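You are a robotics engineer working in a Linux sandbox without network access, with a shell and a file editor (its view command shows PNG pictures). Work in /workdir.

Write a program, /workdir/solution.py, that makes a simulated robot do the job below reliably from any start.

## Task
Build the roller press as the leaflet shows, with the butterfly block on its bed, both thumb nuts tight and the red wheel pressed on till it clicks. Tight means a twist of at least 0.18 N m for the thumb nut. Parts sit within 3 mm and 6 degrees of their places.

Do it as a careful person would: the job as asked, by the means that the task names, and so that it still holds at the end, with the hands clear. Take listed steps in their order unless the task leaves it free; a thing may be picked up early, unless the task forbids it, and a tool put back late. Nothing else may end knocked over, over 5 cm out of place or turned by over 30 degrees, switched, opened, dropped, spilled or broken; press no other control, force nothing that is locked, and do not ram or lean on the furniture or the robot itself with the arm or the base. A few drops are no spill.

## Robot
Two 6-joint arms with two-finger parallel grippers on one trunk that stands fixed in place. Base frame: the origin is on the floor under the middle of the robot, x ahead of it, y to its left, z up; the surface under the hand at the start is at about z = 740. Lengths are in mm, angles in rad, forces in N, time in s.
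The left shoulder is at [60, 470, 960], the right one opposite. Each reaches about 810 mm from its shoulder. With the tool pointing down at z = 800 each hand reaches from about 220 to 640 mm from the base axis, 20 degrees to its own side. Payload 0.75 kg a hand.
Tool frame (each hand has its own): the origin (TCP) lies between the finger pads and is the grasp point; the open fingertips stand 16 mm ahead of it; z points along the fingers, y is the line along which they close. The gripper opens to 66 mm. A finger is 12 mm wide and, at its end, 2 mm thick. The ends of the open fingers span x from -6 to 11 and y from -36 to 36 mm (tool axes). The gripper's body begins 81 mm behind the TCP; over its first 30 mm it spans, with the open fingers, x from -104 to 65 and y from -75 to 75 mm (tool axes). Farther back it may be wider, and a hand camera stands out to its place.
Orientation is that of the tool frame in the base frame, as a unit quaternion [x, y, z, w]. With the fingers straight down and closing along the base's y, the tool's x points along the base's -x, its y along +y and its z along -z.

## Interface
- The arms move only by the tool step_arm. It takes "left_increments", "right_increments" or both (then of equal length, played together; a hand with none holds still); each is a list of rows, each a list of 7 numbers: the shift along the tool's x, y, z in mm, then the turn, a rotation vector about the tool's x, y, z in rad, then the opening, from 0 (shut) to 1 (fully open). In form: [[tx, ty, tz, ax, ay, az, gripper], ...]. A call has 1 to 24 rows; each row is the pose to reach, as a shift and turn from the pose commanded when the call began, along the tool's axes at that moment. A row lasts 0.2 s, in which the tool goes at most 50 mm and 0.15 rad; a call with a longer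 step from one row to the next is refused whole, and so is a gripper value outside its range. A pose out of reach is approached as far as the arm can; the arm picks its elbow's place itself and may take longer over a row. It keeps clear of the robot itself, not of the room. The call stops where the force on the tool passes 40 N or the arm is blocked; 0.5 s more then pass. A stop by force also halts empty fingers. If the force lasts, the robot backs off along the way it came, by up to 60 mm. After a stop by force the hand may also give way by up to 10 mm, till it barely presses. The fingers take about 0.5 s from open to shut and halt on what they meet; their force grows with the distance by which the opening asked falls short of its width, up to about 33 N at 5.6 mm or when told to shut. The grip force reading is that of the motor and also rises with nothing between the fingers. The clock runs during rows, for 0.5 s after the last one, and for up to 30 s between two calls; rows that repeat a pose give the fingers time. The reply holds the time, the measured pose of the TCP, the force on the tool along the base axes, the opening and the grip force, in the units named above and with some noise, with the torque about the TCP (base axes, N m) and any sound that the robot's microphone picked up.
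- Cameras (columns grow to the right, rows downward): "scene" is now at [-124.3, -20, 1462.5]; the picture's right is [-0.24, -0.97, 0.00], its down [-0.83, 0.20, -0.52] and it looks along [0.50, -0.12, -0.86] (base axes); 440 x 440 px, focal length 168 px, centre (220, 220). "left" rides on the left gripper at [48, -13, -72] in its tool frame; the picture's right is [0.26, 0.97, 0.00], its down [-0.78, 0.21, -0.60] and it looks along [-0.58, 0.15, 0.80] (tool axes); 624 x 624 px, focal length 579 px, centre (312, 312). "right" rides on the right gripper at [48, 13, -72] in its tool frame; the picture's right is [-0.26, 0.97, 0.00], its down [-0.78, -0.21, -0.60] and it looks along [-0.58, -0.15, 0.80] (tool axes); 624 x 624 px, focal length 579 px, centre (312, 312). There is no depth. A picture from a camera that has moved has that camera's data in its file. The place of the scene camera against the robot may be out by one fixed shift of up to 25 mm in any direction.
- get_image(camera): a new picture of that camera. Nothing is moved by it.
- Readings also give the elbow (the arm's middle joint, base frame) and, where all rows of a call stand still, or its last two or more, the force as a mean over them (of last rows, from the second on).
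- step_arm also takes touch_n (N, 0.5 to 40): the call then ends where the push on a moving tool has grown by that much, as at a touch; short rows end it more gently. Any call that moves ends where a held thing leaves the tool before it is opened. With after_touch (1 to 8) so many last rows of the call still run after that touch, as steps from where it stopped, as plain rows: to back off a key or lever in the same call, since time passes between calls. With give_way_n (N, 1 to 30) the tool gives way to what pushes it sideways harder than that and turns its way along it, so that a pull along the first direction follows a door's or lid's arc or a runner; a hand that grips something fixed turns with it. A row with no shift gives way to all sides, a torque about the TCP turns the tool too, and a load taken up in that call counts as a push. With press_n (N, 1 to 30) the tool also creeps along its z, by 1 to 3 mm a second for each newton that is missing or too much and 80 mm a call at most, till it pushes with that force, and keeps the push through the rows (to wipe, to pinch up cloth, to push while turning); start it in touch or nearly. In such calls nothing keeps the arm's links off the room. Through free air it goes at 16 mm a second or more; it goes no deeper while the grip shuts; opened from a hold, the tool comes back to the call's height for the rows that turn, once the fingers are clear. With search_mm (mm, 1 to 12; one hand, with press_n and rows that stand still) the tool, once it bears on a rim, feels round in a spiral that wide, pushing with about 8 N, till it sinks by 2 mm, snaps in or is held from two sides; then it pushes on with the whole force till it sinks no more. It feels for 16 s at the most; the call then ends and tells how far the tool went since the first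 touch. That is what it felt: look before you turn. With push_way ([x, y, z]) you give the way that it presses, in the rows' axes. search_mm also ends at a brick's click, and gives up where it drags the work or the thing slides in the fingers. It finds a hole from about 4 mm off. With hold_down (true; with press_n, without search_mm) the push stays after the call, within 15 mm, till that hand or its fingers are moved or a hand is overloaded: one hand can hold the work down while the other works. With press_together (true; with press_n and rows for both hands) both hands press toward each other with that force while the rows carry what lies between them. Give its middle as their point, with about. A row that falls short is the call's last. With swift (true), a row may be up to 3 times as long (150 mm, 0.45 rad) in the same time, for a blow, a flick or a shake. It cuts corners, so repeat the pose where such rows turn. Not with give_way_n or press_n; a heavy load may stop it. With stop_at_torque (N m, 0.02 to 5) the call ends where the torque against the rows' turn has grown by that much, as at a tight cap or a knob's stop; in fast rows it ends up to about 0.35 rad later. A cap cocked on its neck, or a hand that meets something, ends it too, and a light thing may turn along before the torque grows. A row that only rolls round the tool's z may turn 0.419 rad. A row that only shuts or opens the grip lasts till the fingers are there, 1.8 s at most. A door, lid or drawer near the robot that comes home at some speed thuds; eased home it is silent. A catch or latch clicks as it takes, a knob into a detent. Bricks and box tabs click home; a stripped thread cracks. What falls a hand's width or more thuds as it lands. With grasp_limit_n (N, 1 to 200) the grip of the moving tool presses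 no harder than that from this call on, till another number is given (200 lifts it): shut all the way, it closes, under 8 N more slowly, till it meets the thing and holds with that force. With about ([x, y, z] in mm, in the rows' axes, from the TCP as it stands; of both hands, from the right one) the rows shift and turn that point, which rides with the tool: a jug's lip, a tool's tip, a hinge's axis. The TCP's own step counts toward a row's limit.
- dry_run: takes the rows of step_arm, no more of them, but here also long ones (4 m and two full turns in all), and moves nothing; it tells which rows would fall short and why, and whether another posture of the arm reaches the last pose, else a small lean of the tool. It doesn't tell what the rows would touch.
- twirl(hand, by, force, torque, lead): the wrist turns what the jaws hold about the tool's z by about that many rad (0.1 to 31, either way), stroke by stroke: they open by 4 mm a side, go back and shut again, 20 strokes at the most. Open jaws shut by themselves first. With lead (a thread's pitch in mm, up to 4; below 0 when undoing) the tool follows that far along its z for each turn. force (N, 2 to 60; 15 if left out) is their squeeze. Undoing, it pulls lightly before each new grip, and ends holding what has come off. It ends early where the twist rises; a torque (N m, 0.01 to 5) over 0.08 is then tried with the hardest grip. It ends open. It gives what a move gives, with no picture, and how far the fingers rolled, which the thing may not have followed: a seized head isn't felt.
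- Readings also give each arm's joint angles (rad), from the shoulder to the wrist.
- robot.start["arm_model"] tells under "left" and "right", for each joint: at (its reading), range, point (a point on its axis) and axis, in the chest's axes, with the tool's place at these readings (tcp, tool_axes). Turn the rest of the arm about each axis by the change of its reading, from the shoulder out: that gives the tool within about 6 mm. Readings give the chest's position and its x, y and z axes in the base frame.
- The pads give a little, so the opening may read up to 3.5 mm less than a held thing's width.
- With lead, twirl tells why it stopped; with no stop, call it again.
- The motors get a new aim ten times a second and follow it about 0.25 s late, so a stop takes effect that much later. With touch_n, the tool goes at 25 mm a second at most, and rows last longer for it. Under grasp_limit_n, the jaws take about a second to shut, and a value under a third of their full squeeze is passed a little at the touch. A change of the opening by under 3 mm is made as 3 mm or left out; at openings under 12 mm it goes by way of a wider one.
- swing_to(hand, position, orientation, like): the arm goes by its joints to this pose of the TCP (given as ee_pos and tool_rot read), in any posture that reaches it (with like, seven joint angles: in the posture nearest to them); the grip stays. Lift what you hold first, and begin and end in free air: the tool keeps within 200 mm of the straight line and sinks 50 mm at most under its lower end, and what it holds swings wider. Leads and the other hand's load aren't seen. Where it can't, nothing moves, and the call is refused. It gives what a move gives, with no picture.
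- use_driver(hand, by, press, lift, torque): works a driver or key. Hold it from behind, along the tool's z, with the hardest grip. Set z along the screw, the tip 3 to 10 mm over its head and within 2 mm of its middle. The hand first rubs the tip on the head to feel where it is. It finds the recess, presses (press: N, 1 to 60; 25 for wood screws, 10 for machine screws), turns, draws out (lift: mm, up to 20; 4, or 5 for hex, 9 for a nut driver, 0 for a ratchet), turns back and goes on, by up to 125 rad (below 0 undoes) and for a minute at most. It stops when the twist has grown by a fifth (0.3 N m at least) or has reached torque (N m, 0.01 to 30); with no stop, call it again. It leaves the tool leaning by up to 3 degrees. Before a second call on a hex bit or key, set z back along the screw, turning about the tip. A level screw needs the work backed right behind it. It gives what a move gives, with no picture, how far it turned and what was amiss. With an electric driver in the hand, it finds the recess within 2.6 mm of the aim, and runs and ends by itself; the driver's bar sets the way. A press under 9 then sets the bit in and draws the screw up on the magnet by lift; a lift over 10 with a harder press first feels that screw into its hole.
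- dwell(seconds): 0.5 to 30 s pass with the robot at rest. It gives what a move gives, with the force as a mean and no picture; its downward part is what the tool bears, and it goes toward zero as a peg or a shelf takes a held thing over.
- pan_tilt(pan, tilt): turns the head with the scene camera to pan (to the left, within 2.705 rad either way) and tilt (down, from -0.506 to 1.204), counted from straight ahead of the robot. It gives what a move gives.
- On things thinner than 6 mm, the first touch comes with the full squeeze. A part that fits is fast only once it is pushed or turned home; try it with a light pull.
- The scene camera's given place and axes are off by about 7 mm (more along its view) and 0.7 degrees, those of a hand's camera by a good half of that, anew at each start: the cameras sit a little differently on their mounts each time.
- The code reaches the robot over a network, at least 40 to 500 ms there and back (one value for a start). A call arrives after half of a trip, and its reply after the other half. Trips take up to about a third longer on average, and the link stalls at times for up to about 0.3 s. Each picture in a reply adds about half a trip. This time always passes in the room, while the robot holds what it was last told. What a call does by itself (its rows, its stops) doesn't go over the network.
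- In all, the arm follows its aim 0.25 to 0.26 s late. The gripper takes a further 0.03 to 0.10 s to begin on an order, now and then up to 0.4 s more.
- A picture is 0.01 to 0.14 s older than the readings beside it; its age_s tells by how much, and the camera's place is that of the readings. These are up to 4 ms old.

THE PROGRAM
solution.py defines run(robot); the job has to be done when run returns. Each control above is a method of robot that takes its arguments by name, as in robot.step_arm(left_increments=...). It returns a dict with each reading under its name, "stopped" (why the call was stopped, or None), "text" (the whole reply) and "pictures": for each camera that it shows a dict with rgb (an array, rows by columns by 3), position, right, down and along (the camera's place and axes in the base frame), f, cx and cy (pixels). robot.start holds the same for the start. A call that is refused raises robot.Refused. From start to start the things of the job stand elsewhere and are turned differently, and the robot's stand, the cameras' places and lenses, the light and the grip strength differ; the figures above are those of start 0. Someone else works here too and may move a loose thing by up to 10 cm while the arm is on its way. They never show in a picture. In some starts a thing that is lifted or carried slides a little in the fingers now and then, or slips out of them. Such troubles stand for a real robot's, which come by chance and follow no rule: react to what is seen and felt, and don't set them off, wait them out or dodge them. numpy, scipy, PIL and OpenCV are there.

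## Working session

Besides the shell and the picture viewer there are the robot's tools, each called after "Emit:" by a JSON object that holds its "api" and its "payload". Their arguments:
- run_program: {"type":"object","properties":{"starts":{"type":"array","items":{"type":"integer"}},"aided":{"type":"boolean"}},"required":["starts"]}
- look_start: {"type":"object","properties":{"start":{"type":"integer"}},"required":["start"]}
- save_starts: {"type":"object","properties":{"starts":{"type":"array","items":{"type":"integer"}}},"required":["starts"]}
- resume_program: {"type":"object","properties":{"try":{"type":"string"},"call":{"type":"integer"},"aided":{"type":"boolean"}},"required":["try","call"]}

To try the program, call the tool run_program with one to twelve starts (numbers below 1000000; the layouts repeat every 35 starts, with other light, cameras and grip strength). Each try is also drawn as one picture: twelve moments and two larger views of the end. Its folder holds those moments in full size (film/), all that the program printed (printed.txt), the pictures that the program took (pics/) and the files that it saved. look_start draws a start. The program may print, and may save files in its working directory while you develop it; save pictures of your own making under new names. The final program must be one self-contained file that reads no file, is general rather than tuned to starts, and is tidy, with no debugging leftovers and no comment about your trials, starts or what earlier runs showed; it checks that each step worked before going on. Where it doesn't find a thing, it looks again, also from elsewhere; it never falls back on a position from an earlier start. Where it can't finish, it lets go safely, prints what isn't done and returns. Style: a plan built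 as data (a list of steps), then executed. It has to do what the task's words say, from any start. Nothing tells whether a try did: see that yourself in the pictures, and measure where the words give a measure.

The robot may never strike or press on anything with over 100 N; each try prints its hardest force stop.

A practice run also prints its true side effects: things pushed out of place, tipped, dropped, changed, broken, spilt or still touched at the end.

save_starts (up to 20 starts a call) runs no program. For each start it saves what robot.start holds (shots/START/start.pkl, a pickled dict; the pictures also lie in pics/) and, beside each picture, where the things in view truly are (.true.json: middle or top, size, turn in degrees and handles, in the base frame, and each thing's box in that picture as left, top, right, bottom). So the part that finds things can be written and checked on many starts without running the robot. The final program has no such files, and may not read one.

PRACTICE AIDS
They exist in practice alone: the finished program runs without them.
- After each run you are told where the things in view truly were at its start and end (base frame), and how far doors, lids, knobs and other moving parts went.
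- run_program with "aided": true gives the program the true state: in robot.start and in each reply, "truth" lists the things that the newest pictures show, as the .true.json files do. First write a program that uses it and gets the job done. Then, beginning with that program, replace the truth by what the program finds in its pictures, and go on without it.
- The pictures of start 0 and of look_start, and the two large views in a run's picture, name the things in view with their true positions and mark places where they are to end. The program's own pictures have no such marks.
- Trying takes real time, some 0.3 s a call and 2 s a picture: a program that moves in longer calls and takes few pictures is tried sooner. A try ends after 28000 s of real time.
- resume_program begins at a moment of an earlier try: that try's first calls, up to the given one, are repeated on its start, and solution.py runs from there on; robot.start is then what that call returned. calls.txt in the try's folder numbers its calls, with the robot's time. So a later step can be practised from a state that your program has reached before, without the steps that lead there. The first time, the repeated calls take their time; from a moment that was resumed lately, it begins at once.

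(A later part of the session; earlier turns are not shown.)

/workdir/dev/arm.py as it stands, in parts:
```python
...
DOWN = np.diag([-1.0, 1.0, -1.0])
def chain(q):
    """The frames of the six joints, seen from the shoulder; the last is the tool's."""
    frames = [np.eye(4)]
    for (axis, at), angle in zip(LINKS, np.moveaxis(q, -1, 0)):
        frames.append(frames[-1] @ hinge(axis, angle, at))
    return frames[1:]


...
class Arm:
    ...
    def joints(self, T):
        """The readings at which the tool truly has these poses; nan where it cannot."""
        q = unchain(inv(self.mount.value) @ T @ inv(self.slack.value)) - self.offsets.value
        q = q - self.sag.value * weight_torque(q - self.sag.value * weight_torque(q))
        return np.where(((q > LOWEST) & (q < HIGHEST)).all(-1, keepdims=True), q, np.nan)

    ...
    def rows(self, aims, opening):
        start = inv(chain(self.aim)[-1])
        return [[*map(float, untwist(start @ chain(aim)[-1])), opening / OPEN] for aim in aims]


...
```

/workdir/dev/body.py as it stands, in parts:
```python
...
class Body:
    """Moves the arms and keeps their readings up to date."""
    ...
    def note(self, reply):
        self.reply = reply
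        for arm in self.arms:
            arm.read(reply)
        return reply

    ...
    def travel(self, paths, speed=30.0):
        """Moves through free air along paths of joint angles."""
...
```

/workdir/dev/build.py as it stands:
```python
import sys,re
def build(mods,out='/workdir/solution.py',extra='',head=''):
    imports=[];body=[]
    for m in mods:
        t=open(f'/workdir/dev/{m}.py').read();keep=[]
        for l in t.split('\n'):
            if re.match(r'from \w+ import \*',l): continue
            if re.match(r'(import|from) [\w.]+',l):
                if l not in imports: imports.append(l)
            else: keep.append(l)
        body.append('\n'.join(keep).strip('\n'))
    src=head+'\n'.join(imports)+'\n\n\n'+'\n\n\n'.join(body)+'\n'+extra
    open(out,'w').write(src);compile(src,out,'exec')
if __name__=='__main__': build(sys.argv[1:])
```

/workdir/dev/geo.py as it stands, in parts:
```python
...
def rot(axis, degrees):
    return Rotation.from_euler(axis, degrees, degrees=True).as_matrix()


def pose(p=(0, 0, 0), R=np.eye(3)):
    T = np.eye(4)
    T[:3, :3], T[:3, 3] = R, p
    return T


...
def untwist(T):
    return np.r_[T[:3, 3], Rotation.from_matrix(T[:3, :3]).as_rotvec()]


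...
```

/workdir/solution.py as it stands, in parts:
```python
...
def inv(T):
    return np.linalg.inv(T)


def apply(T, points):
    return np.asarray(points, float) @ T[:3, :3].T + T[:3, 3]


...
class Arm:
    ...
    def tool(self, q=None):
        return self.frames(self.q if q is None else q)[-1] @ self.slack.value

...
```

```bash
cd /workdir
python3 - <<'E'
import sys,pickle,glob;sys.path.insert(0,'/workdir/dev')
from body import *
np.set_printoptions(precision=2,suppress=True,linewidth=170)
A=[];leaf=[]
for f in sorted(glob.glob('runs/010_start*/log.pkl')):
    log,ctl,start=pickle.load(open(f,'rb'))
    tail=ctl[-52:]
    A.append([c[-1]*[1,1,1,57.3,57.3,57.3] for c in tail])
    big=np.array([c[-1]*[1,1,1,57.3,57.3,57.3] for c in ctl[:-52]])
    class R: pass
    R.start=start;B=Body(R);d=[]
    for tag,cam,rep,pic,tr in log:
        leaf+=[(tuple(t['centre']),tuple(t['size']),t['yaw'],t['tilt'],f[14:-8]) for t in tr if 'leaflet' in t['name']]
        if cam!='scene':
            B.note(rep);a=getattr(B,cam);d.append(apply(inv(a.tool()),pic['position'])-a.lens.value[:3,3])
    print(f[5:-8],np.sqrt((big**2).mean(0)),np.std(d[-12::2],0),np.mean(d[-12::2],0),np.std(d[-11::2],0),np.mean(d[-11::2],0))
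A=np.array(A).reshape(len(A),-1,2,6)
print(np.c_[[c[1] for c in tail[::2]],np.sqrt((A**2).mean((0,2))),abs(A[...,:2]).max((0,2,3))])
print(set(leaf))
E
```

```text
010_start0 [1.36 1.52 2.64 0.38 0.52 0.29] [0.12 0.24 0.2 ] [0.13 0.29 0.04] [0.31 0.09 0.1 ] [-0.49 -0.04 -0.09]
010_start1 [1.72 1.86 3.15 0.53 0.55 0.49] [0.23 0.16 0.23] [-0.55 -0.14  0.28] [0.13 0.2  0.18] [-0.01 -0.49  0.01]
010_start10 [1.45 1.47 2.78 0.47 0.55 0.46] [0.63 0.36 0.15] [ 0.61 -0.28 -0.28] [0.16 0.24 0.11] [ 0.53  0.03 -0.03]
010_start14 [2.18 1.85 3.09 0.54 0.57 0.63] [0.33 0.27 0.22] [-0.39  0.41  0.13] [0.25 0.25 0.15] [-0.49 -0.16 -0.28]
010_start2 [1.19 1.44 2.79 0.48 0.47 0.43] [0.31 0.22 0.14] [-0.11 -0.16 -0.21] [0.31 0.11 0.21] [-0.56 -0.31 -0.26]
010_start20 [2.02 2.05 3.47 0.41 0.5  0.64] [0.17 0.16 0.21] [-0.35 -0.24 -0.04] [0.21 0.24 0.14] [-0.13 -0.34  0.06]
010_start26 [1.52 1.87 3.06 0.54 0.6  0.48] [0.15 0.12 0.12] [ 0.39 -0.4  -0.32] [0.26 0.25 0.11] [ 0.59  0.09 -0.17]
010_start3 [1.02 1.1  2.93 0.53 0.56 0.47] [0.28 0.06 0.14] [ 0.19  0.12 -0.02] [0.38 0.14 0.14] [ 0.11  0.43 -0.2 ]
010_start30 [1.34 1.97 2.88 0.47 0.54 0.2 ] [0.12 0.18 0.07] [0.37 0.33 0.21] [0.37 0.14 0.18] [-0.64  0.44  0.15]
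010_start33 [1.39 1.68 3.3  0.55 0.57 0.5 ] [0.17 0.2  0.11] [-0.21  0.27 -0.22] [0.19 0.17 0.09] [-0.46 -0.28  0.12]
010_start7 [2.62 2.34 3.28 0.53 0.59 0.58] [0.17 0.25 0.24] [ 0.01  0.15 -0.06] [0.21 0.15 0.12] [-0.33  0.66  0.05]
010_start8 [2.02 2.32 4.37 0.6  0.58 0.48] [0.13 0.18 0.1 ] [ 0.03 -0.28  0.21] [0.11 0.11 0.23] [ 0.35 -0.6  -0.  ]
[[0.   1.04 1.27 1.1  0.32 0.24 0.36 2.84]
 [1.   0.88 0.7  0.87 0.25 0.21 0.16 1.74]
 [2.   0.86 0.85 0.75 0.12 0.22 0.16 2.6 ]
 [3.   0.69 0.82 1.02 0.16 0.21 0.25 2.14]
 [0.   0.77 0.75 0.74 0.16 0.13 0.14 1.81]
 [1.   0.72 0.74 0.64 0.15 0.21 0.13 1.6 ]
 [2.   0.75 0.74 0.65 0.15 0.17 0.15 2.05]
 [0.   0.64 0.68 0.84 0.15 0.2  0.2  2.11]
 [1.   0.65 0.65 0.77 0.17 0.16 0.19 1.68]
 [2.   0.62 0.47 1.09 0.13 0.21 0.16 1.26]
 [0.   0.66 0.71 0.55 0.17 0.13 0.19 1.85]
 [1.   0.77 0.66 0.81 0.2  0.19 0.19 2.13]
 [2.   0.77 0.67 0.91 0.15 0.21 0.17 1.83]
 [0.   0.92 0.85 1.54 0.15 0.19 0.2  1.73]
 [1.   1.02 0.78 1.25 0.15 0.24 0.18 2.41]
 [2.   0.69 0.83 1.27 0.13 0.23 0.16 1.81]
 [3.   0.75 0.78 1.31 0.12 0.21 0.18 1.73]
 [0.   0.75 0.9  1.5  0.1  0.28 0.13 2.89]
 [1.   0.69 0.68 1.67 0.11 0.27 0.1  2.15]
 [2.   0.85 0.69 1.72 0.14 0.26 0.14 2.36]
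 [0.   0.87 0.56 2.03 0.14 0.24 0.18 2.29]
 [1.   0.78 0.64 1.36 0.12 0.25 0.12 2.84]
 [2.   0.7  0.46 1.48 0.11 0.22 0.12 1.82]
 [0.   1.03 0.76 1.98 0.09 0.33 0.18 2.25]
 [1.   1.03 0.76 1.77 0.12 0.31 0.15 2.75]
 [2.   0.65 0.85 1.12 0.1  0.21 0.17 2.55]]
{((761.0, -124.0, 873.0), (420.0, 193.0, 265.0), -88.0, 0, '30'), ((828.0, -30.0, 873.0), (420.0, 193.0, 265.0), -92.0, 0, '8'), ((839.0, -70.0, 873.0), (420.0, 193.0, 265.0), -94.0, 0, '0')}
```

```bash
cd /workdir && python3 - <<'E'
import sys,pickle,glob;sys.path.insert(0,'/workdir/dev')
from body import *
np.set_printoptions(precision=1,suppress=True,linewidth=200)
log,ctl,start=pickle.load(open('runs/010_start2/log.pkl','rb'))
t=[c for c in ctl[-54:] if c[0]=='left']
print('asked | d_aim | moved | aim-q   for joints 0,1,2,4')
for p,c in zip(t,t[1:]):
    n,i,b,g,q,aim,way,trim,e=c
    print(i,'  '.join('%6.1f %6.1f %6.1f %6.1f |'%tuple(np.clip(1e3*np.array([g[j]-b[j],aim[j]-p[5][j],q[j]-b[j],aim[j]-q[j]]),-99,99)) for j in (0,1,2,4,5)))
E
```

```text
asked | d_aim | moved | aim-q   for joints 0,1,2,4
0   99.0   99.0   99.0   -0.7 |   -28.5  -60.3  -33.9  -15.3 |    -6.3   -6.2  -10.5   -5.5 |     5.6    5.5    8.9    1.3 |   -77.0  -77.0  -75.0   -8.5 |
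1   -0.0    0.0   -0.1   -0.6 |     5.4   32.0    5.3   11.4 |     4.2   14.3    4.2    4.7 |    -3.3   -3.6   -1.7   -0.6 |    -2.0   -2.0   -4.0   -6.5 |
2    0.1    0.0   -0.1   -0.6 |     0.1    0.0    0.5   10.9 |     0.0    0.0    1.7    3.0 |    -1.7   -1.7   -0.3   -2.0 |     2.0    3.5    0.0   -3.0 |
3    0.1    0.0    0.6   -1.1 |    -0.4  -26.6  -10.0   -5.7 |    -1.6  -10.1   -0.1   -7.0 |    -1.4   -2.0   -4.9    0.9 |     2.0    2.6   -1.0    0.6 |
0   -0.0    0.0   -0.7   -0.4 |     7.4   24.5    7.2   11.7 |     1.6   13.3    7.0   -0.7 |     2.6    3.1   -1.9    5.9 |     3.4    3.4    1.0    3.0 |
1    0.7    0.4    0.2   -0.3 |     0.2    0.2    3.2    8.7 |    -5.4  -12.3   -3.6   -9.4 |     4.5    4.5    5.9    4.5 |     2.4    2.4    5.0    0.4 |
2    0.4    0.9    0.2    0.4 |    -3.0  -17.4   -0.2   -8.6 |    -1.8   -1.8   -3.5   -7.7 |    -1.4   -5.0    0.8   -1.3 |    -2.6   -9.5   -3.0   -6.1 |
0   -0.8   -4.6    0.1   -4.3 |    -5.6   -6.1   -0.1  -14.6 |     5.6   12.7   -0.3    5.3 |    -3.3   -3.3   -1.1   -3.4 |    -0.7   -0.7    0.0   -6.8 |
1   -1.0   -1.6   -2.4   -3.4 |    -5.5   -6.0   -7.7  -13.0 |     5.9    5.9    9.2    2.0 |    -2.1   -2.1   -6.7    1.2 |    -0.7   -1.3   -5.0   -3.1 |
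2    1.5    5.9    0.3    2.1 |     2.1   23.8   -0.1   10.9 |    -3.3  -13.0    1.0  -12.0 |     4.6    7.9    3.0    6.1 |     4.3    7.8    0.0    4.7 |
0    1.7    1.7    3.7    0.1 |     2.8    3.4   -0.1   14.3 |    -5.1   -5.1   -1.2  -15.9 |     1.8    1.8   -0.1    8.0 |     4.8    5.4   15.0   -4.9 |
1   -2.0   -5.6   -1.6   -3.9 |     2.9    3.5    9.1    8.7 |    -3.9   -3.9   -8.6  -11.2 |     1.9    2.5    7.1    3.4 |   -10.2   -8.4   -3.0  -10.3 |
2   -0.4   -0.3   -0.3   -3.8 |    -6.2  -27.9   -3.1  -16.1 |     4.6   17.9    1.5    5.1 |    -5.2   -7.3   -2.2   -1.8 |    -7.2   -7.2  -12.0   -5.5 |
0    0.1    0.0    0.3   -4.2 |    99.0   99.0   99.0   -1.1 |   -99.0  -99.0  -99.0    5.3 |    99.0   99.0   99.0   -7.0 |     5.0    5.6    0.0    0.1 |
1   -0.3    0.1    0.1   -4.2 |    -6.5  -31.6   -7.7  -25.0 |    16.5   16.3   18.5    3.1 |   -10.4   -5.1  -10.1   -2.0 |     5.0    5.6    3.0    2.7 |
2   -0.4   -1.0   -0.1   -5.1 |     1.2   25.1   -0.9    1.0 |    -2.0    0.2    3.7   -0.4 |    -0.2   -0.2   -5.5    3.3 |     2.0    2.0    5.0   -0.3 |
3   -0.3   -0.9   -0.0   -5.9 |     2.1    2.1    6.1   -3.0 |    -5.7   -5.7  -15.3    9.2 |     5.3   -5.0    6.8   -8.5 |    -3.0   -8.2   -1.0   -7.5 |
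0   -0.5   -1.1   -4.6   -2.4 |   -11.0  -32.9   -7.7  -28.3 |    32.2   26.2   21.9   13.5 |   -17.1   -5.3   -5.1   -8.7 |    -2.2   -2.2   -5.0   -4.8 |
1    4.1    6.6    2.3    1.9 |    -3.4   -3.3   -5.4  -26.3 |    10.4   10.4   13.3   10.5 |   -12.0  -12.0  -12.3   -8.5 |     2.8    7.2    1.0    1.4 |
2    1.8    1.8    2.5    1.2 |     2.0   25.3   -0.5   -0.5 |    -3.0   -4.3    0.9    5.3 |     0.2    0.2   -2.7   -5.6 |     1.8    1.8    2.0    1.2 |
0   -1.2   -4.8   -0.1   -3.5 |    11.6   11.6    6.9    4.2 |   -10.3  -10.3   -2.3   -2.7 |     0.2    0.2   -0.1   -5.3 |    -0.7   -6.7    0.0   -5.5 |
1   -1.1   -1.7   -0.5   -4.8 |     4.8    4.7    4.4    4.6 |    -8.0   -8.0   -6.9   -3.9 |     0.3    0.9   -2.0   -2.3 |    -0.7   -1.3   -0.0   -6.8 |
2   -0.6   -0.6   -1.3   -4.1 |     0.4    0.2    3.5    1.3 |    -1.2   -1.2   -5.7    0.7 |     2.4    2.4    3.1   -3.1 |    -0.7   -1.3   -3.0   -5.2 |
0    1.8    7.1    0.8    2.2 |   -14.0  -41.5   -9.6  -30.6 |    34.0   43.9   28.1   16.5 |   -19.4  -24.8  -17.4  -10.5 |     3.4    9.7    1.0    3.6 |
1    1.0    1.0    1.1    2.0 |    -4.3   -4.3   -6.0  -28.8 |     6.0    6.0    8.0   14.5 |    -2.0   -2.0   -3.7   -8.8 |     2.4    2.4    0.0    5.9 |
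2   -0.2    0.0    1.3    0.7 |     1.7   31.9   -0.8    3.9 |    -2.0  -15.8    2.8   -4.1 |     1.7    7.4   -1.4    0.1 |     2.4    3.0    9.0   -0.1 |
```

```bash
cd /workdir && cat > dev/x_joint.py <<'E'
from body import *
import pickle
def run(robot):
    B=Body(robot);log=[];L,R=B.arms
    T0={a:pose(a.shoulder[:3,3]*[1,1,0]+rot('z',-s*45)@[rad,0,0]+[0,0,960],rot('z',-s*45)@DOWN) for a,s,rad in((L,1.,420),(R,-.6,540))}
    B.travel({a:[a.joints(T0[a])] for a in T0})
    A0={a:a.aim.copy() for a in B.arms}
    def raw(ds,tag):
        k={a.name+'_increments':a.rows([A0[a]+np.array(d)/1e3 for d in ds],66) for a in B.arms}
        B.note(robot.step_arm(**k))
        for a in B.arms: a.aim=A0[a]+np.array(ds[-1])/1e3
        log.append((tag,np.array(ds[-1],float),[1e3*(a.q-A0[a]) for a in B.arms],B.reply['clock']))
    s=np.array([1,1,1,1,-1,1.])
    raw([s*20,s*40],'pre')
    for i in range(4): raw([s*40],'hold')
    for i in range(30): raw([s*(41+i)],'creep')
    for n in (1,4):
        for i in range(14):
            e=max(0,i-3)*.7
            raw([s*30,s*0,s*0,s*0]+[s*(50+e)*(k+1)/n for k in range(n)],'stroke%d'%n)
    for i in range(14):
        e=max(0,i-3)*.7
        raw([s*30,s*0,s*0,s*0]+[s*(v+e) for v in (30,38,43,46,48,49,50)],'ease')
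    pickle.dump(log,open('log.pkl','wb'))
E
python3 dev/build.py geo belief arm body x_joint
```

```text
(no output)
```

Emit:
{"api": "run_program", "payload": {"starts": [2]}}

```text
start 2: the program crashed; ended at 43 s after 37 calls; force stops 0; side effects: none; picture: runs/011_start2/film.png
truly, at the start (base frame, mm): press base middle [449.0, 3.0, 805.0], turned 178.0 degrees; slotted cheek middle [552.0, 320.0, 796.0], turned -90.0 degrees; brass bearing middle [304.0, 205.0, 756.0], turned -54.0 degrees; pressure block middle [480.0, -463.0, 756.0], turned -170.0 degrees; bed rest middle [577.0, 160.0, 777.0], turned -90.0 degrees; slotted cheek middle [552.0, 255.0, 796.0], turned -90.0 degrees; brass bearing middle [316.0, 364.0, 754.0], turned 124.0 degrees; pressure block middle [386.0, -341.0, 759.0], turned -15.0 degrees; bed rest middle [522.0, 160.0, 777.0], turned -90.0 degrees; drive roller middle [457.0, 252.0, 761.0], turned 179.0 degrees; top roller middle [397.0, 270.0, 761.0], turned -179.0 degrees; press bed middle [500.0, -198.0, 754.0], turned -145.0 degrees; butterfly printing block middle [735.0, -359.0, 747.0], turned -25.0 degrees; press bridge middle [497.0, -332.0, 758.0], turned 0.0 degrees; thumb nut middle [341.0, -194.0, 751.0], turned -150.0 degrees; thumb nut middle [399.0, -460.0, 752.0], turned -97.0 degrees
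truly, at the end (base frame, mm): press base middle [449.0, 3.0, 805.0], turned 178.0 degrees; slotted cheek middle [552.0, 320.0, 796.0], turned -90.0 degrees; brass bearing middle [304.0, 205.0, 756.0], turned -54.0 degrees; pressure block middle [480.0, -463.0, 756.0], turned -170.0 degrees; bed rest middle [577.0, 160.0, 777.0], turned -90.0 degrees; slotted cheek middle [552.0, 255.0, 796.0], turned -90.0 degrees; brass bearing middle [316.0, 364.0, 754.0], turned 124.0 degrees; pressure block middle [386.0, -341.0, 759.0], turned -15.0 degrees; bed rest middle [522.0, 160.0, 777.0], turned -90.0 degrees; drive roller middle [457.0, 252.0, 761.0], turned 179.0 degrees; top roller middle [397.0, 270.0, 761.0], turned -179.0 degrees; press bed middle [500.0, -198.0, 754.0], turned -145.0 degrees; butterfly printing block middle [735.0, -359.0, 747.0], turned -25.0 degrees; press bridge middle [497.0, -332.0, 758.0], turned 0.0 degrees; thumb nut middle [341.0, -194.0, 751.0], turned -150.0 degrees; thumb nut middle [399.0, -460.0, 752.0], turned -97.0 degrees
Traceback (most recent call last):
  File "solution.py", line 428, in run
    raw([s*30,s*0,s*0,s*0]+[s*(50+e)*(k+1)/n for k in range(n)],'stroke%d'%n)
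    ~~~^^^^^^^^^^^^^^^^^^^^^^^^^^^^^^^^^^^^^^^^^^^^^^^^^^^^^^^^^^^^^^^^^^^^^^
  File "solution.py", line 418, in raw
    B.note(robot.step_arm(**k))
           ~~~~~~~~~~~~~~^^^^^
Refused: row 5 steps farther than a row can; nothing moved
```

```bash
cd /workdir && python3 - <<'E'
import pickle,glob,numpy as np
log=pickle.load(open(sorted(glob.glob('runs/*/log.pkl'))[-1],'rb'))
s=np.array([1,1,1,1,-1,1.])
for tag,d,q,c in log: print('%-8s%5.1f'%(tag,d[0]),' | '.join(' '.join('%5.1f'%v for v in x*s) for x in q))
E
```

```text
Traceback (most recent call last):
  File "<stdin>", line 4, in <module>
ValueError: too many values to unpack (expected 4)
```

```bash
cd /workdir && sed -i 's/s=np.array(\[1,1,1,1,-1,1.\])/s=np.array([.5,1,-1,.5,.5,.5])/' dev/x_joint.py && python3 dev/build.py geo belief arm body x_joint
```

```text
(no output)
```

Emit:
{"api": "run_program", "payload": {"starts": [2], "aided": true}}

```text
start 2: the program ran to its end; ended at 149 s after 78 calls; force stops 0; side effects: none; picture: runs/012_start2/film.png
truly, at the start (base frame, mm): press base middle [449.0, 3.0, 805.0], turned 178.0 degrees; slotted cheek middle [552.0, 320.0, 796.0], turned -90.0 degrees; brass bearing middle [304.0, 205.0, 756.0], turned -54.0 degrees; pressure block middle [480.0, -463.0, 756.0], turned -170.0 degrees; bed rest middle [577.0, 160.0, 777.0], turned -90.0 degrees; slotted cheek middle [552.0, 255.0, 796.0], turned -90.0 degrees; brass bearing middle [316.0, 364.0, 754.0], turned 124.0 degrees; pressure block middle [386.0, -341.0, 759.0], turned -15.0 degrees; bed rest middle [522.0, 160.0, 777.0], turned -90.0 degrees; drive roller middle [457.0, 252.0, 761.0], turned 179.0 degrees; top roller middle [397.0, 270.0, 761.0],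 turned -179.0 degrees; press bed middle [500.0, -198.0, 754.0], turned -145.0 degrees; butterfly printing block middle [735.0, -359.0, 747.0], turned -25.0 degrees; press bridge middle [497.0, -332.0, 758.0], turned 0.0 degrees; thumb nut middle [341.0, -194.0, 751.0], turned -150.0 degrees; thumb nut middle [399.0, -460.0, 752.0], turned -97.0 degrees
truly, at the end (base frame, mm): press base middle [449.0, 3.0, 805.0], turned 178.0 degrees; slotted cheek middle [552.0, 320.0, 796.0], turned -90.0 degrees; brass bearing middle [304.0, 205.0, 756.0], turned -54.0 degrees; pressure block middle [480.0, -463.0, 756.0], turned -170.0 degrees; bed rest middle [577.0, 160.0, 777.0], turned -90.0 degrees; slotted cheek middle [552.0, 255.0, 796.0], turned -90.0 degrees; brass bearing middle [316.0, 364.0, 754.0], turned 124.0 degrees; pressure block middle [386.0, -341.0, 759.0], turned -15.0 degrees; bed rest middle [522.0, 160.0, 777.0], turned -90.0 degrees; drive roller middle [457.0, 252.0, 761.0], turned 179.0 degrees; top roller middle [397.0, 270.0, 761.0], turned -179.0 degrees; press bed middle [500.0, -198.0, 754.0], turned -145.0 degrees; butterfly printing block middle [735.0, -359.0, 747.0], turned -25.0 degrees; press bridge middle [497.0, -332.0, 758.0], turned 0.0 degrees; thumb nut middle [341.0, -194.0, 751.0], turned -150.0 degrees; thumb nut middle [399.0, -460.0, 752.0], turned -97.0 degrees
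```

```bash
cd /workdir && python3 - <<'E'
import pickle,glob,numpy as np
log=pickle.load(open(sorted(glob.glob('runs/*/log.pkl'))[-1],'rb'))
s=np.array([1,1,-1,1,1,1.])
for tag,d,q,c in log: print('%-8s%5.1f'%(tag,d[1]),' | '.join(' '.join('%5.1f'%v for v in x*s) for x in q))
E
```

```text
pre      40.0  18.4  29.2  29.2  13.1  14.3  20.0 |  20.4  32.6  26.8  20.6  11.9  15.0
hold     40.0  18.4  29.5  30.5  13.1  14.5  20.0 |  20.4  33.0  28.4  20.6  12.0  15.0
hold     40.0  18.5  30.3  31.1  13.1  14.4  20.0 |  20.1  34.3  30.1  20.8  13.8  15.0
hold     40.0  18.5  30.6  32.8  13.2  16.4  20.0 |  20.1  34.3  30.2  20.8  13.7  15.0
hold     40.0  18.5  30.8  33.0  13.1  16.3  20.0 |  20.2  34.2  30.3  20.8  13.7  15.0
creep    41.0  18.9  30.7  33.2  12.9  16.2  20.0 |  20.1  34.7  31.7  20.8  13.8  15.0
creep    42.0  21.5  31.4  34.4  13.0  16.4  23.0 |  20.5  45.1  49.2  20.7  28.1  22.0
creep    43.0  21.5  31.4  34.5  13.0  16.3  23.0 |  20.2  49.8  54.8  20.8  29.7  24.0
creep    44.0  21.2  34.5  34.8  13.2  16.1  23.0 |  20.2  50.1  56.3  20.8  29.8  24.0
creep    45.0  21.4  34.9  36.1  13.3  16.3  25.0 |  20.2  50.2  56.4  20.8  29.7  24.0
creep    46.0  23.1  35.5  36.3  12.8  16.4  25.0 |  20.9  50.4  57.2  20.7  29.9  24.0
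creep    47.0  23.6  41.9  45.4  16.1  27.2  25.0 |  20.9  51.2  57.8  20.7  29.8  24.0
creep    48.0  23.7  42.0  45.2  16.2  25.3  25.0 |  22.2  51.9  58.1  21.1  27.9  26.0
creep    49.0  23.3  42.2  46.5  18.0  25.7  25.0 |  22.3  52.1  57.9  21.1  27.9  26.0
creep    50.0  23.4  42.7  46.7  18.0  25.6  25.0 |  22.0  52.2  57.9  30.0  27.9  26.0
creep    51.0  23.5  42.8  46.7  18.1  25.6  25.0 |  22.1  52.3  57.9  30.0  27.8  26.0
creep    52.0  26.0  42.7  47.1  18.0  25.4  27.0 |  22.0  52.4  57.9  30.0  27.7  26.0
creep    53.0  26.3  43.4  47.3  17.9  25.4  27.0 |  23.5  52.6  57.5  30.0  27.9  27.0
creep    54.0  26.3  43.4  47.4  18.0  25.3  27.0 |  23.7  62.5  68.9  30.0  37.1  27.0
creep    55.0  26.5  43.4  47.6  18.0  25.2  27.0 |  23.6  62.5  69.2  30.9  38.7  27.0
creep    56.0  26.5  43.6  48.3  18.0  25.2  27.0 |  23.8  62.6  69.2  31.1  38.6  29.0
creep    57.0  26.4  46.8  48.7  27.3  25.2  27.0 |  25.4  62.9  68.9  30.7  38.6  29.0
creep    58.0  27.0  48.0  52.2  25.3  28.3  27.0 |  25.5  63.2  69.6  30.8  38.7  29.0
creep    59.0  27.0  51.1  56.9  25.2  28.5  28.0 |  27.3  65.6  70.2  31.0  38.6  31.0
creep    60.0  27.7  51.6  57.3  25.0  28.4  28.0 |  27.3  65.7  70.2  31.0  38.5  31.0
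creep    61.0  28.6  52.0  59.0  24.9  30.4  30.0 |  27.3  65.7  69.9  31.0  36.8  33.0
creep    62.0  30.4  52.0  59.0  25.0  30.3  32.0 |  29.5  65.6  70.0  30.9  36.5  34.0
creep    63.0  30.8  52.0  59.1  25.1  30.2  32.0 |  29.6  65.8  69.9  31.0  34.5  34.0
creep    64.0  32.0  52.1  59.1  24.8  30.2  34.0 |  29.6  66.2  70.1  31.1  34.5  34.0
creep    65.0  32.2  61.1  66.5  28.0  37.3  34.0 |  30.3  67.0  70.5  30.7  34.5  34.0
creep    66.0  32.2  63.0  69.3  28.0  39.1  34.0 |  31.2  80.1  89.5  31.2  47.1  36.0
creep    67.0  32.2  63.0  69.4  28.0  39.1  34.0 |  31.3  80.1  89.6  31.2  47.0  36.0
creep    68.0  32.1  63.2  69.4  28.0  38.9  34.0 |  33.0  84.5  95.4  31.1  48.7  38.0
creep    69.0  32.2  63.9  71.2  28.0  39.0  34.0 |  34.5  85.1  96.7  31.2  48.9  38.0
creep    70.0  32.3  64.3  72.9  28.1  40.9  34.0 |  35.1  85.0  95.2  30.9  48.7  38.0
stroke1  50.0  19.3  41.9  45.1  15.8  25.6  18.0 |  27.0  52.4  54.4  25.9  28.1  26.0
stroke1  50.0  25.2  40.5  45.3  16.1  23.5  28.0 |  25.6  46.0  46.0  25.9  26.0  24.0
stroke1  50.0  23.7  42.2  50.1  18.2  28.3  21.0 |  25.4  46.7  38.6  25.9  18.7  22.0
stroke1  50.0  25.1  40.8  45.0  18.0  23.5  25.0 |  27.2  53.6  52.9  23.8  25.0  27.0
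stroke1  50.7  27.8  43.3  50.5  15.8  27.2  27.0 |  25.8  56.5  52.6  27.9  23.1  27.0
stroke1  51.4  27.0  43.0  48.7  16.3  28.4  25.0 |  26.2  60.4  58.0  25.9  28.1  24.0
stroke1  52.1  26.1  42.0  45.1  20.1  21.5  28.0 |  28.8  57.0  56.6  27.7  29.8  29.0
stroke1  52.8  26.2  42.1  50.0  16.2  28.5  28.0 |  32.2  50.5  42.4  27.7  20.8  33.0
stroke1  53.5  27.2  43.5  48.8  16.3  27.2  27.0 |  30.7  56.3  49.9  27.9  24.8  29.0
stroke1  54.2  26.9  44.7  50.9  18.2  28.1  25.0 |  27.8  45.5  31.7  25.9  15.9  24.0
stroke1  54.9  26.6  46.8  52.4  18.4  27.3  28.0 |  28.9  49.6  38.5  28.1  18.9  27.0
stroke1  55.6  26.4  43.5  50.0  20.0  27.3  25.0 |  33.0  55.0  48.0  27.7  22.6  33.0
stroke1  56.3  23.8  46.9  52.6  18.2  27.2  21.0 |  29.6  56.2  50.1  30.1  24.7  31.0
stroke1  57.0  28.4  47.8  55.7  21.1  30.3  25.0 |  32.2  53.5  45.6  32.8  22.8  26.0
stroke4  50.0  23.5  42.9  48.3  20.1  25.1  25.0 |  25.6  48.5  43.7  25.8  21.0  24.0
stroke4  50.0  21.8  41.9  45.4  18.1  21.3  21.0 |  23.4  50.2  47.6  29.9  24.9  24.0
stroke4  50.0  21.4  41.9  47.2  17.9  21.5  23.0 |  25.4  48.5  45.9  25.9  22.8  27.0
stroke4  50.0  23.3  42.0  47.3  18.0  25.3  21.0 |  23.6  52.0  47.9  30.9  24.8  26.0
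stroke4  50.7  21.3  42.2  48.0  17.8  25.4  21.0 |  23.6  50.7  46.9  26.0  21.0  27.0
stroke4  51.4  23.0  45.7  52.3  17.9  28.2  23.0 |  27.5  42.6  31.9  25.9  12.1  33.0
stroke4  52.1  23.0  45.4  54.3  19.9  32.3  23.0 |  27.0  53.4  48.1  29.7  24.8  29.0
stroke4  52.8  23.6  47.0  52.6  20.2  27.3  25.0 |  27.8  56.0  53.0  25.7  25.9  31.0
stroke4  53.5  23.0  42.9  45.1  19.9  21.2  25.0 |  27.2  48.6  43.1  29.5  22.7  26.0
stroke4  54.2  19.4  44.8  49.8  25.1  25.4  20.0 |  29.8  52.2  42.9  26.0  19.1  27.0
stroke4  54.9  26.1  46.9  50.6  20.1  27.1  25.0 |  25.9  53.5  44.0  31.0  20.8  26.0
stroke4  55.6  24.2  49.1  55.3  21.2  28.4  21.0 |  27.5  59.0  52.6  27.7  24.7  26.0
stroke4  56.3  23.0  42.9  44.7  22.9  21.5  23.0 |  28.2  55.7  49.3  30.8  21.0  27.0
stroke4  57.0  26.9  49.2  52.7  21.2  27.2  28.0 |  29.0  57.0  50.4  29.8  22.9  31.0
ease     50.0  21.2  43.4  50.1  18.2  30.4  20.0 |  25.2  50.6  47.3  29.6  21.0  26.0
ease     50.0  23.5  41.9  44.8  16.1  23.7  27.0 |  24.0  44.2  39.3  23.8  18.7  27.0
ease     50.0  23.2  40.4  45.4  13.9  25.4  21.0 |  24.3  50.1  44.0  26.3  22.4  26.0
ease     50.0  23.3  41.6  47.4  14.0  25.4  21.0 |  26.4  55.9  56.5  24.2  28.0  27.0
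ease     50.7  21.5  44.8  51.8  23.3  27.5  21.0 |  24.2  44.0  36.2  27.9  15.9  22.0
ease     51.4  21.5  42.9  48.0  16.1  23.3  23.0 |  24.2  53.6  50.8  30.7  24.9  27.0
ease     52.1  23.0  40.6  43.5  17.9  23.2  23.0 |  26.1  48.9  40.8  25.8  19.0  24.0
ease     52.8  25.0  46.9  52.8  23.0  27.3  25.0 |  29.0  53.7  48.3  23.8  24.7  29.0
ease     53.5  23.5  42.7  47.8  20.1  23.4  25.0 |  28.1  55.4  50.9  25.8  24.8  31.0
ease     54.2  22.9  45.5  52.3  17.9  27.2  23.0 |  27.9  47.0  42.7  27.9  20.7  29.0
ease     54.9  26.7  44.9  52.1  16.2  28.1  25.0 |  27.8  48.5  39.2  25.8  17.7  27.0
ease     55.6  23.7  45.4  53.6  20.1  25.6  21.0 |  28.1  49.3  39.0  28.0  15.7  33.0
ease     56.3  26.1  47.6  53.9  25.0  30.4  27.0 |  30.6  49.5  37.0  25.7  19.0  34.0
ease     57.0  21.5  48.5  54.5  25.0  32.3  23.0 |  30.6  50.4  40.1  27.7  19.1  31.0
```

```bash
cd /workdir && python3 - <<'E'
import pickle,glob,sys;sys.path.insert(0,'dev')
from body import *
log=pickle.load(open('runs/012_start2/log.pkl','rb'))
class R: start=pickle.load(open('/workdir/shots/2/start.pkl','rb'))
B=Body(R);L,R=B.arms
T0={a:pose(a.shoulder[:3,3]*[1,1,0]+rot('z',-s*45)@[rad,0,0]+[0,0,960],rot('z',-s*45)@DOWN) for a,s,rad in((L,1.,420),(R,-.6,540))}
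Q=[a.joints(T0[a]) for a in B.arms]
for tag,d,q,c in log[:50]:
    o=[]
    for Q0,x in zip(Q,q):
        Z=inv(chain(Q0)[-1]);c=untwist(Z@chain(Q0+d/1e3)[-1]);m=untwist(Z@chain(Q0+x/1e3)[-1])
        o.append(' '.join('%5.1f'%v for v in (m*[1,1,1,1e3,1e3,1e3]))+'  c '+' '.join('%5.1f'%v for v in (c*[1,1,1,1e3,1e3,1e3])[[0,2,4]]))
    print('%-7s'%tag,' | '.join(o))
E
cat /workdir/runs/012_start2/calls.txt | sed -n 5,9p | cut -c1-400
```

```text
pre      -5.1  10.4   3.9 -12.4  14.5   4.9  c  -6.8   5.3  20.4 |  -2.4  15.2   9.6 -20.3  18.1  -6.2  c  -3.2   9.7  20.4
hold     -5.4  10.4   3.6 -12.4  13.6   4.9  c  -6.8   5.3  20.4 |  -2.6  15.2   9.3 -20.3  17.0  -6.2  c  -3.2   9.7  20.4
hold     -5.6  10.4   3.8 -12.4  13.8   4.8  c  -6.8   5.3  20.4 |  -2.6  15.1   9.5 -20.5  18.3  -5.9  c  -3.2   9.7  20.4
hold     -5.6  10.4   3.5 -12.5  14.5   4.7  c  -6.8   5.3  20.4 |  -2.6  15.0   9.5 -20.5  18.2  -5.9  c  -3.2   9.7  20.4
hold     -5.7  10.4   3.4 -12.5  14.3   4.7  c  -6.8   5.3  20.4 |  -2.7  15.1   9.4 -20.5  18.0  -6.0  c  -3.2   9.7  20.4
creep    -5.8  10.5   3.4 -12.2  14.0   4.3  c  -7.0   5.5  20.9 |  -2.9  15.1   9.3 -20.5  17.1  -6.0  c  -3.3   9.9  20.9
creep    -6.0  11.7   3.3 -12.3  13.6   4.7  c  -7.1   5.6  21.4 |  -3.3  15.2   9.7 -20.1  24.4   0.5  c  -3.3  10.2  21.4
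creep    -6.1  11.7   3.3 -12.3  13.4   4.7  c  -7.3   5.8  21.9 |  -3.9  15.1  10.6 -20.2  25.2   2.8  c  -3.4  10.4  22.0
creep    -6.2  11.6   4.5 -12.4  16.2   5.1  c  -7.5   5.9  22.5 |  -4.2  15.1  10.3 -20.2  24.1   2.7  c  -3.5  10.7  22.5
creep    -6.5  11.7   4.3 -12.5  15.4   6.9  c  -7.6   6.0  23.0 |  -4.2  15.2  10.3 -20.2  23.9   2.7  c  -3.5  10.9  23.0
creep    -6.5  12.3   4.5 -12.0  15.9   5.1  c  -7.8   6.2  23.5 |  -4.4  15.5  10.2 -20.1  23.5   2.0  c  -3.6  11.1  23.5
creep    -6.8  13.2   4.6 -15.1  24.2   5.3  c  -8.0   6.3  24.0 |  -4.4  15.5  10.5 -20.1  23.7   2.0  c  -3.7  11.4  24.0
creep    -7.2  13.3   4.7 -15.2  22.5   5.2  c  -8.1   6.4  24.6 |  -4.9  16.3  10.8 -20.5  22.3   2.7  c  -3.7  11.6  24.6
creep    -7.4  13.5   4.4 -16.9  21.8   6.1  c  -8.3   6.6  25.1 |  -4.8  16.4  10.9 -20.6  22.6   2.6  c  -3.8  11.9  25.1
creep    -7.5  13.5   4.6 -17.0  22.0   6.0  c  -8.4   6.7  25.6 |  -4.8  18.0  11.0 -29.4  22.9   2.5  c  -3.9  12.1  25.6
creep    -7.5  13.5   4.6 -17.0  22.1   5.9  c  -8.6   6.9  26.1 |  -4.8  18.0  11.0 -29.4  23.0   2.4  c  -3.9  12.4  26.1
creep    -7.6  14.6   4.5 -16.9  21.4   5.4  c  -8.8   7.0  26.6 |  -4.8  18.0  11.1 -29.4  23.0   2.4  c  -4.0  12.6  26.7
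creep    -7.7  14.7   4.7 -16.8  21.9   5.1  c  -8.9   7.1  27.2 |  -4.7  18.8  11.3 -29.3  23.7   2.0  c  -4.1  12.8  27.2
creep    -7.7  14.8   4.7 -16.8  21.8   5.0  c  -9.1   7.3  27.7 |  -4.9  18.9  13.2 -29.2  31.4   1.6  c  -4.1  13.1  27.7
creep    -7.8  14.8   4.6 -16.9  21.5   4.9  c  -9.2   7.4  28.2 |  -4.6  19.0  13.1 -30.1  32.7   1.7  c  -4.2  13.3  28.2
creep    -8.0  14.8   4.5 -16.9  21.0   4.9  c  -9.4   7.6  28.7 |  -4.6  19.2  13.2 -30.2  32.8   3.4  c  -4.3  13.6  28.8
creep    -8.0  16.6   5.7 -25.8  24.0   7.3  c  -9.6   7.7  29.3 |  -4.5  20.0  13.4 -29.8  33.4   1.8  c  -4.3  13.8  29.3
creep    -8.4  16.5   5.2 -23.9  24.7   6.1  c  -9.7   7.8  29.8 |  -4.6  20.0  13.4 -29.8  33.1   1.7  c  -4.4  14.1  29.8
creep    -9.6  16.5   5.2 -23.9  23.5   7.1  c  -9.9   8.0  30.3 |  -4.7  21.1  14.6 -30.0  34.9   2.0  c  -4.4  14.3  30.4
creep    -9.7  16.8   5.3 -23.6  23.4   6.3  c -10.0   8.1  30.9 |  -4.7  21.0  14.6 -29.9  34.9   2.0  c  -4.5  14.6  30.9
creep    -9.8  17.2   5.0 -23.5  24.1   7.3  c -10.2   8.3  31.4 |  -5.0  21.1  14.7 -30.0  33.5   3.9  c  -4.6  14.8  31.4
creep    -9.8  17.9   5.0 -23.5  24.0   7.6  c -10.3   8.4  31.9 |  -5.0  22.3  14.6 -29.9  33.1   2.8  c  -4.6  15.1  31.9
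creep    -9.8  18.1   5.0 -23.7  23.9   7.2  c -10.5   8.5  32.4 |  -5.4  22.4  14.8 -30.0  31.3   2.7  c  -4.7  15.3  32.5
creep    -9.8  18.6   5.0 -23.3  23.9   8.0  c -10.7   8.7  33.0 |  -5.4  22.4  15.0 -30.1  31.6   2.7  c  -4.7  15.5  33.0
creep   -10.3  19.3   6.7 -26.1  32.8   8.4  c -10.8   8.8  33.5 |  -5.5  22.7  15.3 -29.7  32.1   2.1  c  -4.8  15.8  33.5
creep   -10.7  19.3   6.7 -26.1  33.7   8.4  c -11.0   9.0  34.0 |  -6.3  23.3  16.8 -29.8  38.8   2.8  c  -4.9  16.0  34.1
creep   -10.7  19.3   6.7 -26.1  33.6   8.3  c -11.1   9.1  34.6 |  -6.3  23.3  16.7 -29.8  38.5   2.8  c  -4.9  16.3  34.6
creep   -10.8  19.3   6.8 -26.1  33.5   8.4  c -11.3   9.3  35.1 |  -6.9  24.3  17.4 -29.7  38.9   3.0  c  -5.0  16.5  35.1
creep   -11.3  19.4   6.6 -26.2  32.6   8.4  c -11.4   9.4  35.6 |  -7.1  25.1  17.4 -29.7  38.4   1.4  c  -5.0  16.8  35.7
creep   -11.3  19.4   6.2 -26.2  33.2   8.2  c -11.6   9.5  36.2 |  -6.8  25.4  17.8 -29.4  39.6   0.9  c  -5.1  17.0  36.2
stroke1  -7.1  11.3   4.7 -14.9  22.7   2.6  c  -8.4   6.7  25.6 |  -4.0  19.9  12.1 -25.1  26.8  -2.3  c  -3.9  12.1  25.6
stroke1  -7.5  13.9   4.0 -15.1  19.0   6.7  c  -8.4   6.7  25.6 |  -2.9  19.1  11.1 -25.2  26.7  -2.8  c  -3.9  12.1  25.6
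stroke1  -7.9  13.7   3.4 -17.2  20.8   1.6  c  -8.4   6.7  25.6 |  -3.0  19.0  13.7 -25.2  27.5  -4.5  c  -3.9  12.1  25.6
stroke1  -7.4  14.2   4.2 -17.0  19.8   4.3  c  -8.4   6.7  25.6 |  -4.3  19.5  13.2 -23.1  26.3  -1.3  c  -3.9  12.1  25.6
stroke1  -8.2  15.0   3.7 -14.8  20.4   3.0  c  -8.6   6.8  26.0 |  -4.6  19.6  14.9 -27.1  27.8  -0.0  c  -3.9  12.3  26.0
stroke1  -7.4  14.7   4.1 -15.2  23.1   1.9  c  -8.7   6.9  26.3 |  -4.6  19.4  15.4 -25.1  31.1  -3.4  c  -4.0  12.5  26.3
stroke1  -7.8  15.1   4.7 -19.0  18.9   6.9  c  -8.8   7.0  26.7 |  -4.0  21.2  13.9 -26.8  31.0  -1.2  c  -4.0  12.6  26.7
stroke1  -7.8  14.4   3.4 -15.1  21.0   5.7  c  -8.9   7.1  27.1 |  -3.1  23.0  14.6 -26.7  29.8  -0.3  c  -4.1  12.8  27.1
stroke1  -7.7  14.8   4.3 -15.2  22.3   3.7  c  -9.0   7.2  27.4 |  -3.7  22.3  15.5 -27.0  31.9  -2.9  c  -4.1  13.0  27.5
stroke1  -8.1  15.1   4.2 -17.1  22.4   2.5  c  -9.1   7.3  27.8 |  -2.2  20.3  15.1 -25.1  30.3  -4.8  c  -4.1  13.1  27.8
stroke1  -8.7  15.0   4.7 -17.3  22.2   5.8  c  -9.2   7.4  28.2 |  -2.8  21.3  15.3 -27.2  30.8  -3.0  c  -4.2  13.3  28.2
stroke1  -8.0  15.2   4.0 -18.8  21.3   3.4  c  -9.3   7.5  28.5 |  -3.7  23.5  15.4 -26.7  30.4  -1.1  c  -4.2  13.5  28.6
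stroke1  -8.8  13.7   4.7 -17.2  21.9   1.6  c  -9.4   7.6  28.9 |  -3.7  22.1  15.5 -29.1  31.8   0.1  c  -4.3  13.7  28.9
stroke1  -8.9  16.3   4.2 -19.8  23.0   1.6  c  -9.6   7.7  29.3 |  -3.2  24.1  15.3 -31.8  31.6  -7.6  c  -4.3  13.8  29.3
stroke4  -8.0  14.0   4.2 -19.0  20.3   6.3  c  -8.4   6.7  25.6 |  -3.5  19.1  13.1 -25.2  26.4  -2.7  c  -3.9  12.1  25.6
5 7.8 s step_arm
6 9.0 s step_arm
7 10.1 s step_arm
8 11.2 s step_arm
9 12.4 s step_arm
```

```bash
cd /workdir && cat > dev/x_joint.py <<'E'
from body import *
import pickle
def run(robot):
    B=Body(robot);log=[];L,R=B.arms
    T0={a:pose(a.shoulder[:3,3]*[1,1,0]+rot('z',-s*45)@[rad,0,0]+[0,0,960],rot('z',-s*45)@DOWN) for a,s,rad in((L,1.,480),(R,-.6,480))}
    B.travel({a:[a.joints(T0[a])] for a in T0})
    def raw(l,r,tag,**k):
        rep=robot.step_arm(left_increments=[list(x)+[1] for x in l],right_increments=[list(x)+[1] for x in r],**k)
        log.append((tag,l[-1],r[-1],{k:v for k,v in rep.items() if k not in('pictures','truth','text')}))
    e=np.eye(6);w=np.array([.2,0,0,0,.001,0])
    for tag,l,r in (('x|z',e[0]*.25,e[2]*.25),('pitch|wrist',e[4]*.001,w),('y|roll',e[1]*.25,e[5]*.001)):
        raw([l*20,l*40,l*60],[r*20,r*40,r*60],tag)
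        for i in range(3): raw([l*0],[r*0],tag)
        for i in range(24): raw([l],[r],tag)
    pickle.dump(log,open('log.pkl','wb'))
E
python3 dev/build.py geo belief arm body x_joint
```

```text
(no output)
```

Emit:
{"api": "run_program", "payload": {"starts": [2], "aided": true}}

```text
start 2: the program ran to its end; ended at 98 s after 85 calls; force stops 0; side effects: none; picture: runs/013_start2/film.png
truly, at the start (base frame, mm): press base middle [449.0, 3.0, 805.0], turned 178.0 degrees; slotted cheek middle [552.0, 320.0, 796.0], turned -90.0 degrees; brass bearing middle [304.0, 205.0, 756.0], turned -54.0 degrees; pressure block middle [480.0, -463.0, 756.0], turned -170.0 degrees; bed rest middle [577.0, 160.0, 777.0], turned -90.0 degrees; slotted cheek middle [552.0, 255.0, 796.0], turned -90.0 degrees; brass bearing middle [316.0, 364.0, 754.0], turned 124.0 degrees; pressure block middle [386.0, -341.0, 759.0], turned -15.0 degrees; bed rest middle [522.0, 160.0, 777.0], turned -90.0 degrees; drive roller middle [457.0, 252.0, 761.0], turned 179.0 degrees; top roller middle [397.0, 270.0, 761.0], turned -179.0 degrees; press bed middle [500.0, -198.0, 754.0], turned -145.0 degrees; butterfly printing block middle [735.0, -359.0, 747.0], turned -25.0 degrees; press bridge middle [497.0, -332.0, 758.0], turned 0.0 degrees; thumb nut middle [341.0, -194.0, 751.0], turned -150.0 degrees; thumb nut middle [399.0, -460.0, 752.0], turned -97.0 degrees
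truly, at the end (base frame, mm): press base middle [449.0, 3.0, 805.0], turned 178.0 degrees; slotted cheek middle [552.0, 320.0, 796.0], turned -90.0 degrees; brass bearing middle [304.0, 205.0, 756.0], turned -54.0 degrees; pressure block middle [480.0, -463.0, 756.0], turned -170.0 degrees; bed rest middle [577.0, 160.0, 777.0], turned -90.0 degrees; slotted cheek middle [552.0, 255.0, 796.0], turned -90.0 degrees; brass bearing middle [316.0, 364.0, 754.0], turned 124.0 degrees; pressure block middle [386.0, -341.0, 759.0], turned -15.0 degrees; bed rest middle [522.0, 160.0, 777.0], turned -90.0 degrees; drive roller middle [457.0, 252.0, 761.0], turned 179.0 degrees; top roller middle [397.0, 270.0, 761.0], turned -179.0 degrees; press bed middle [500.0, -198.0, 754.0], turned -145.0 degrees; butterfly printing block middle [735.0, -359.0, 747.0], turned -25.0 degrees; press bridge middle [497.0, -332.0, 758.0], turned 0.0 degrees; thumb nut middle [341.0, -194.0, 751.0], turned -150.0 degrees; thumb nut middle [399.0, -460.0, 752.0], turned -97.0 degrees
```

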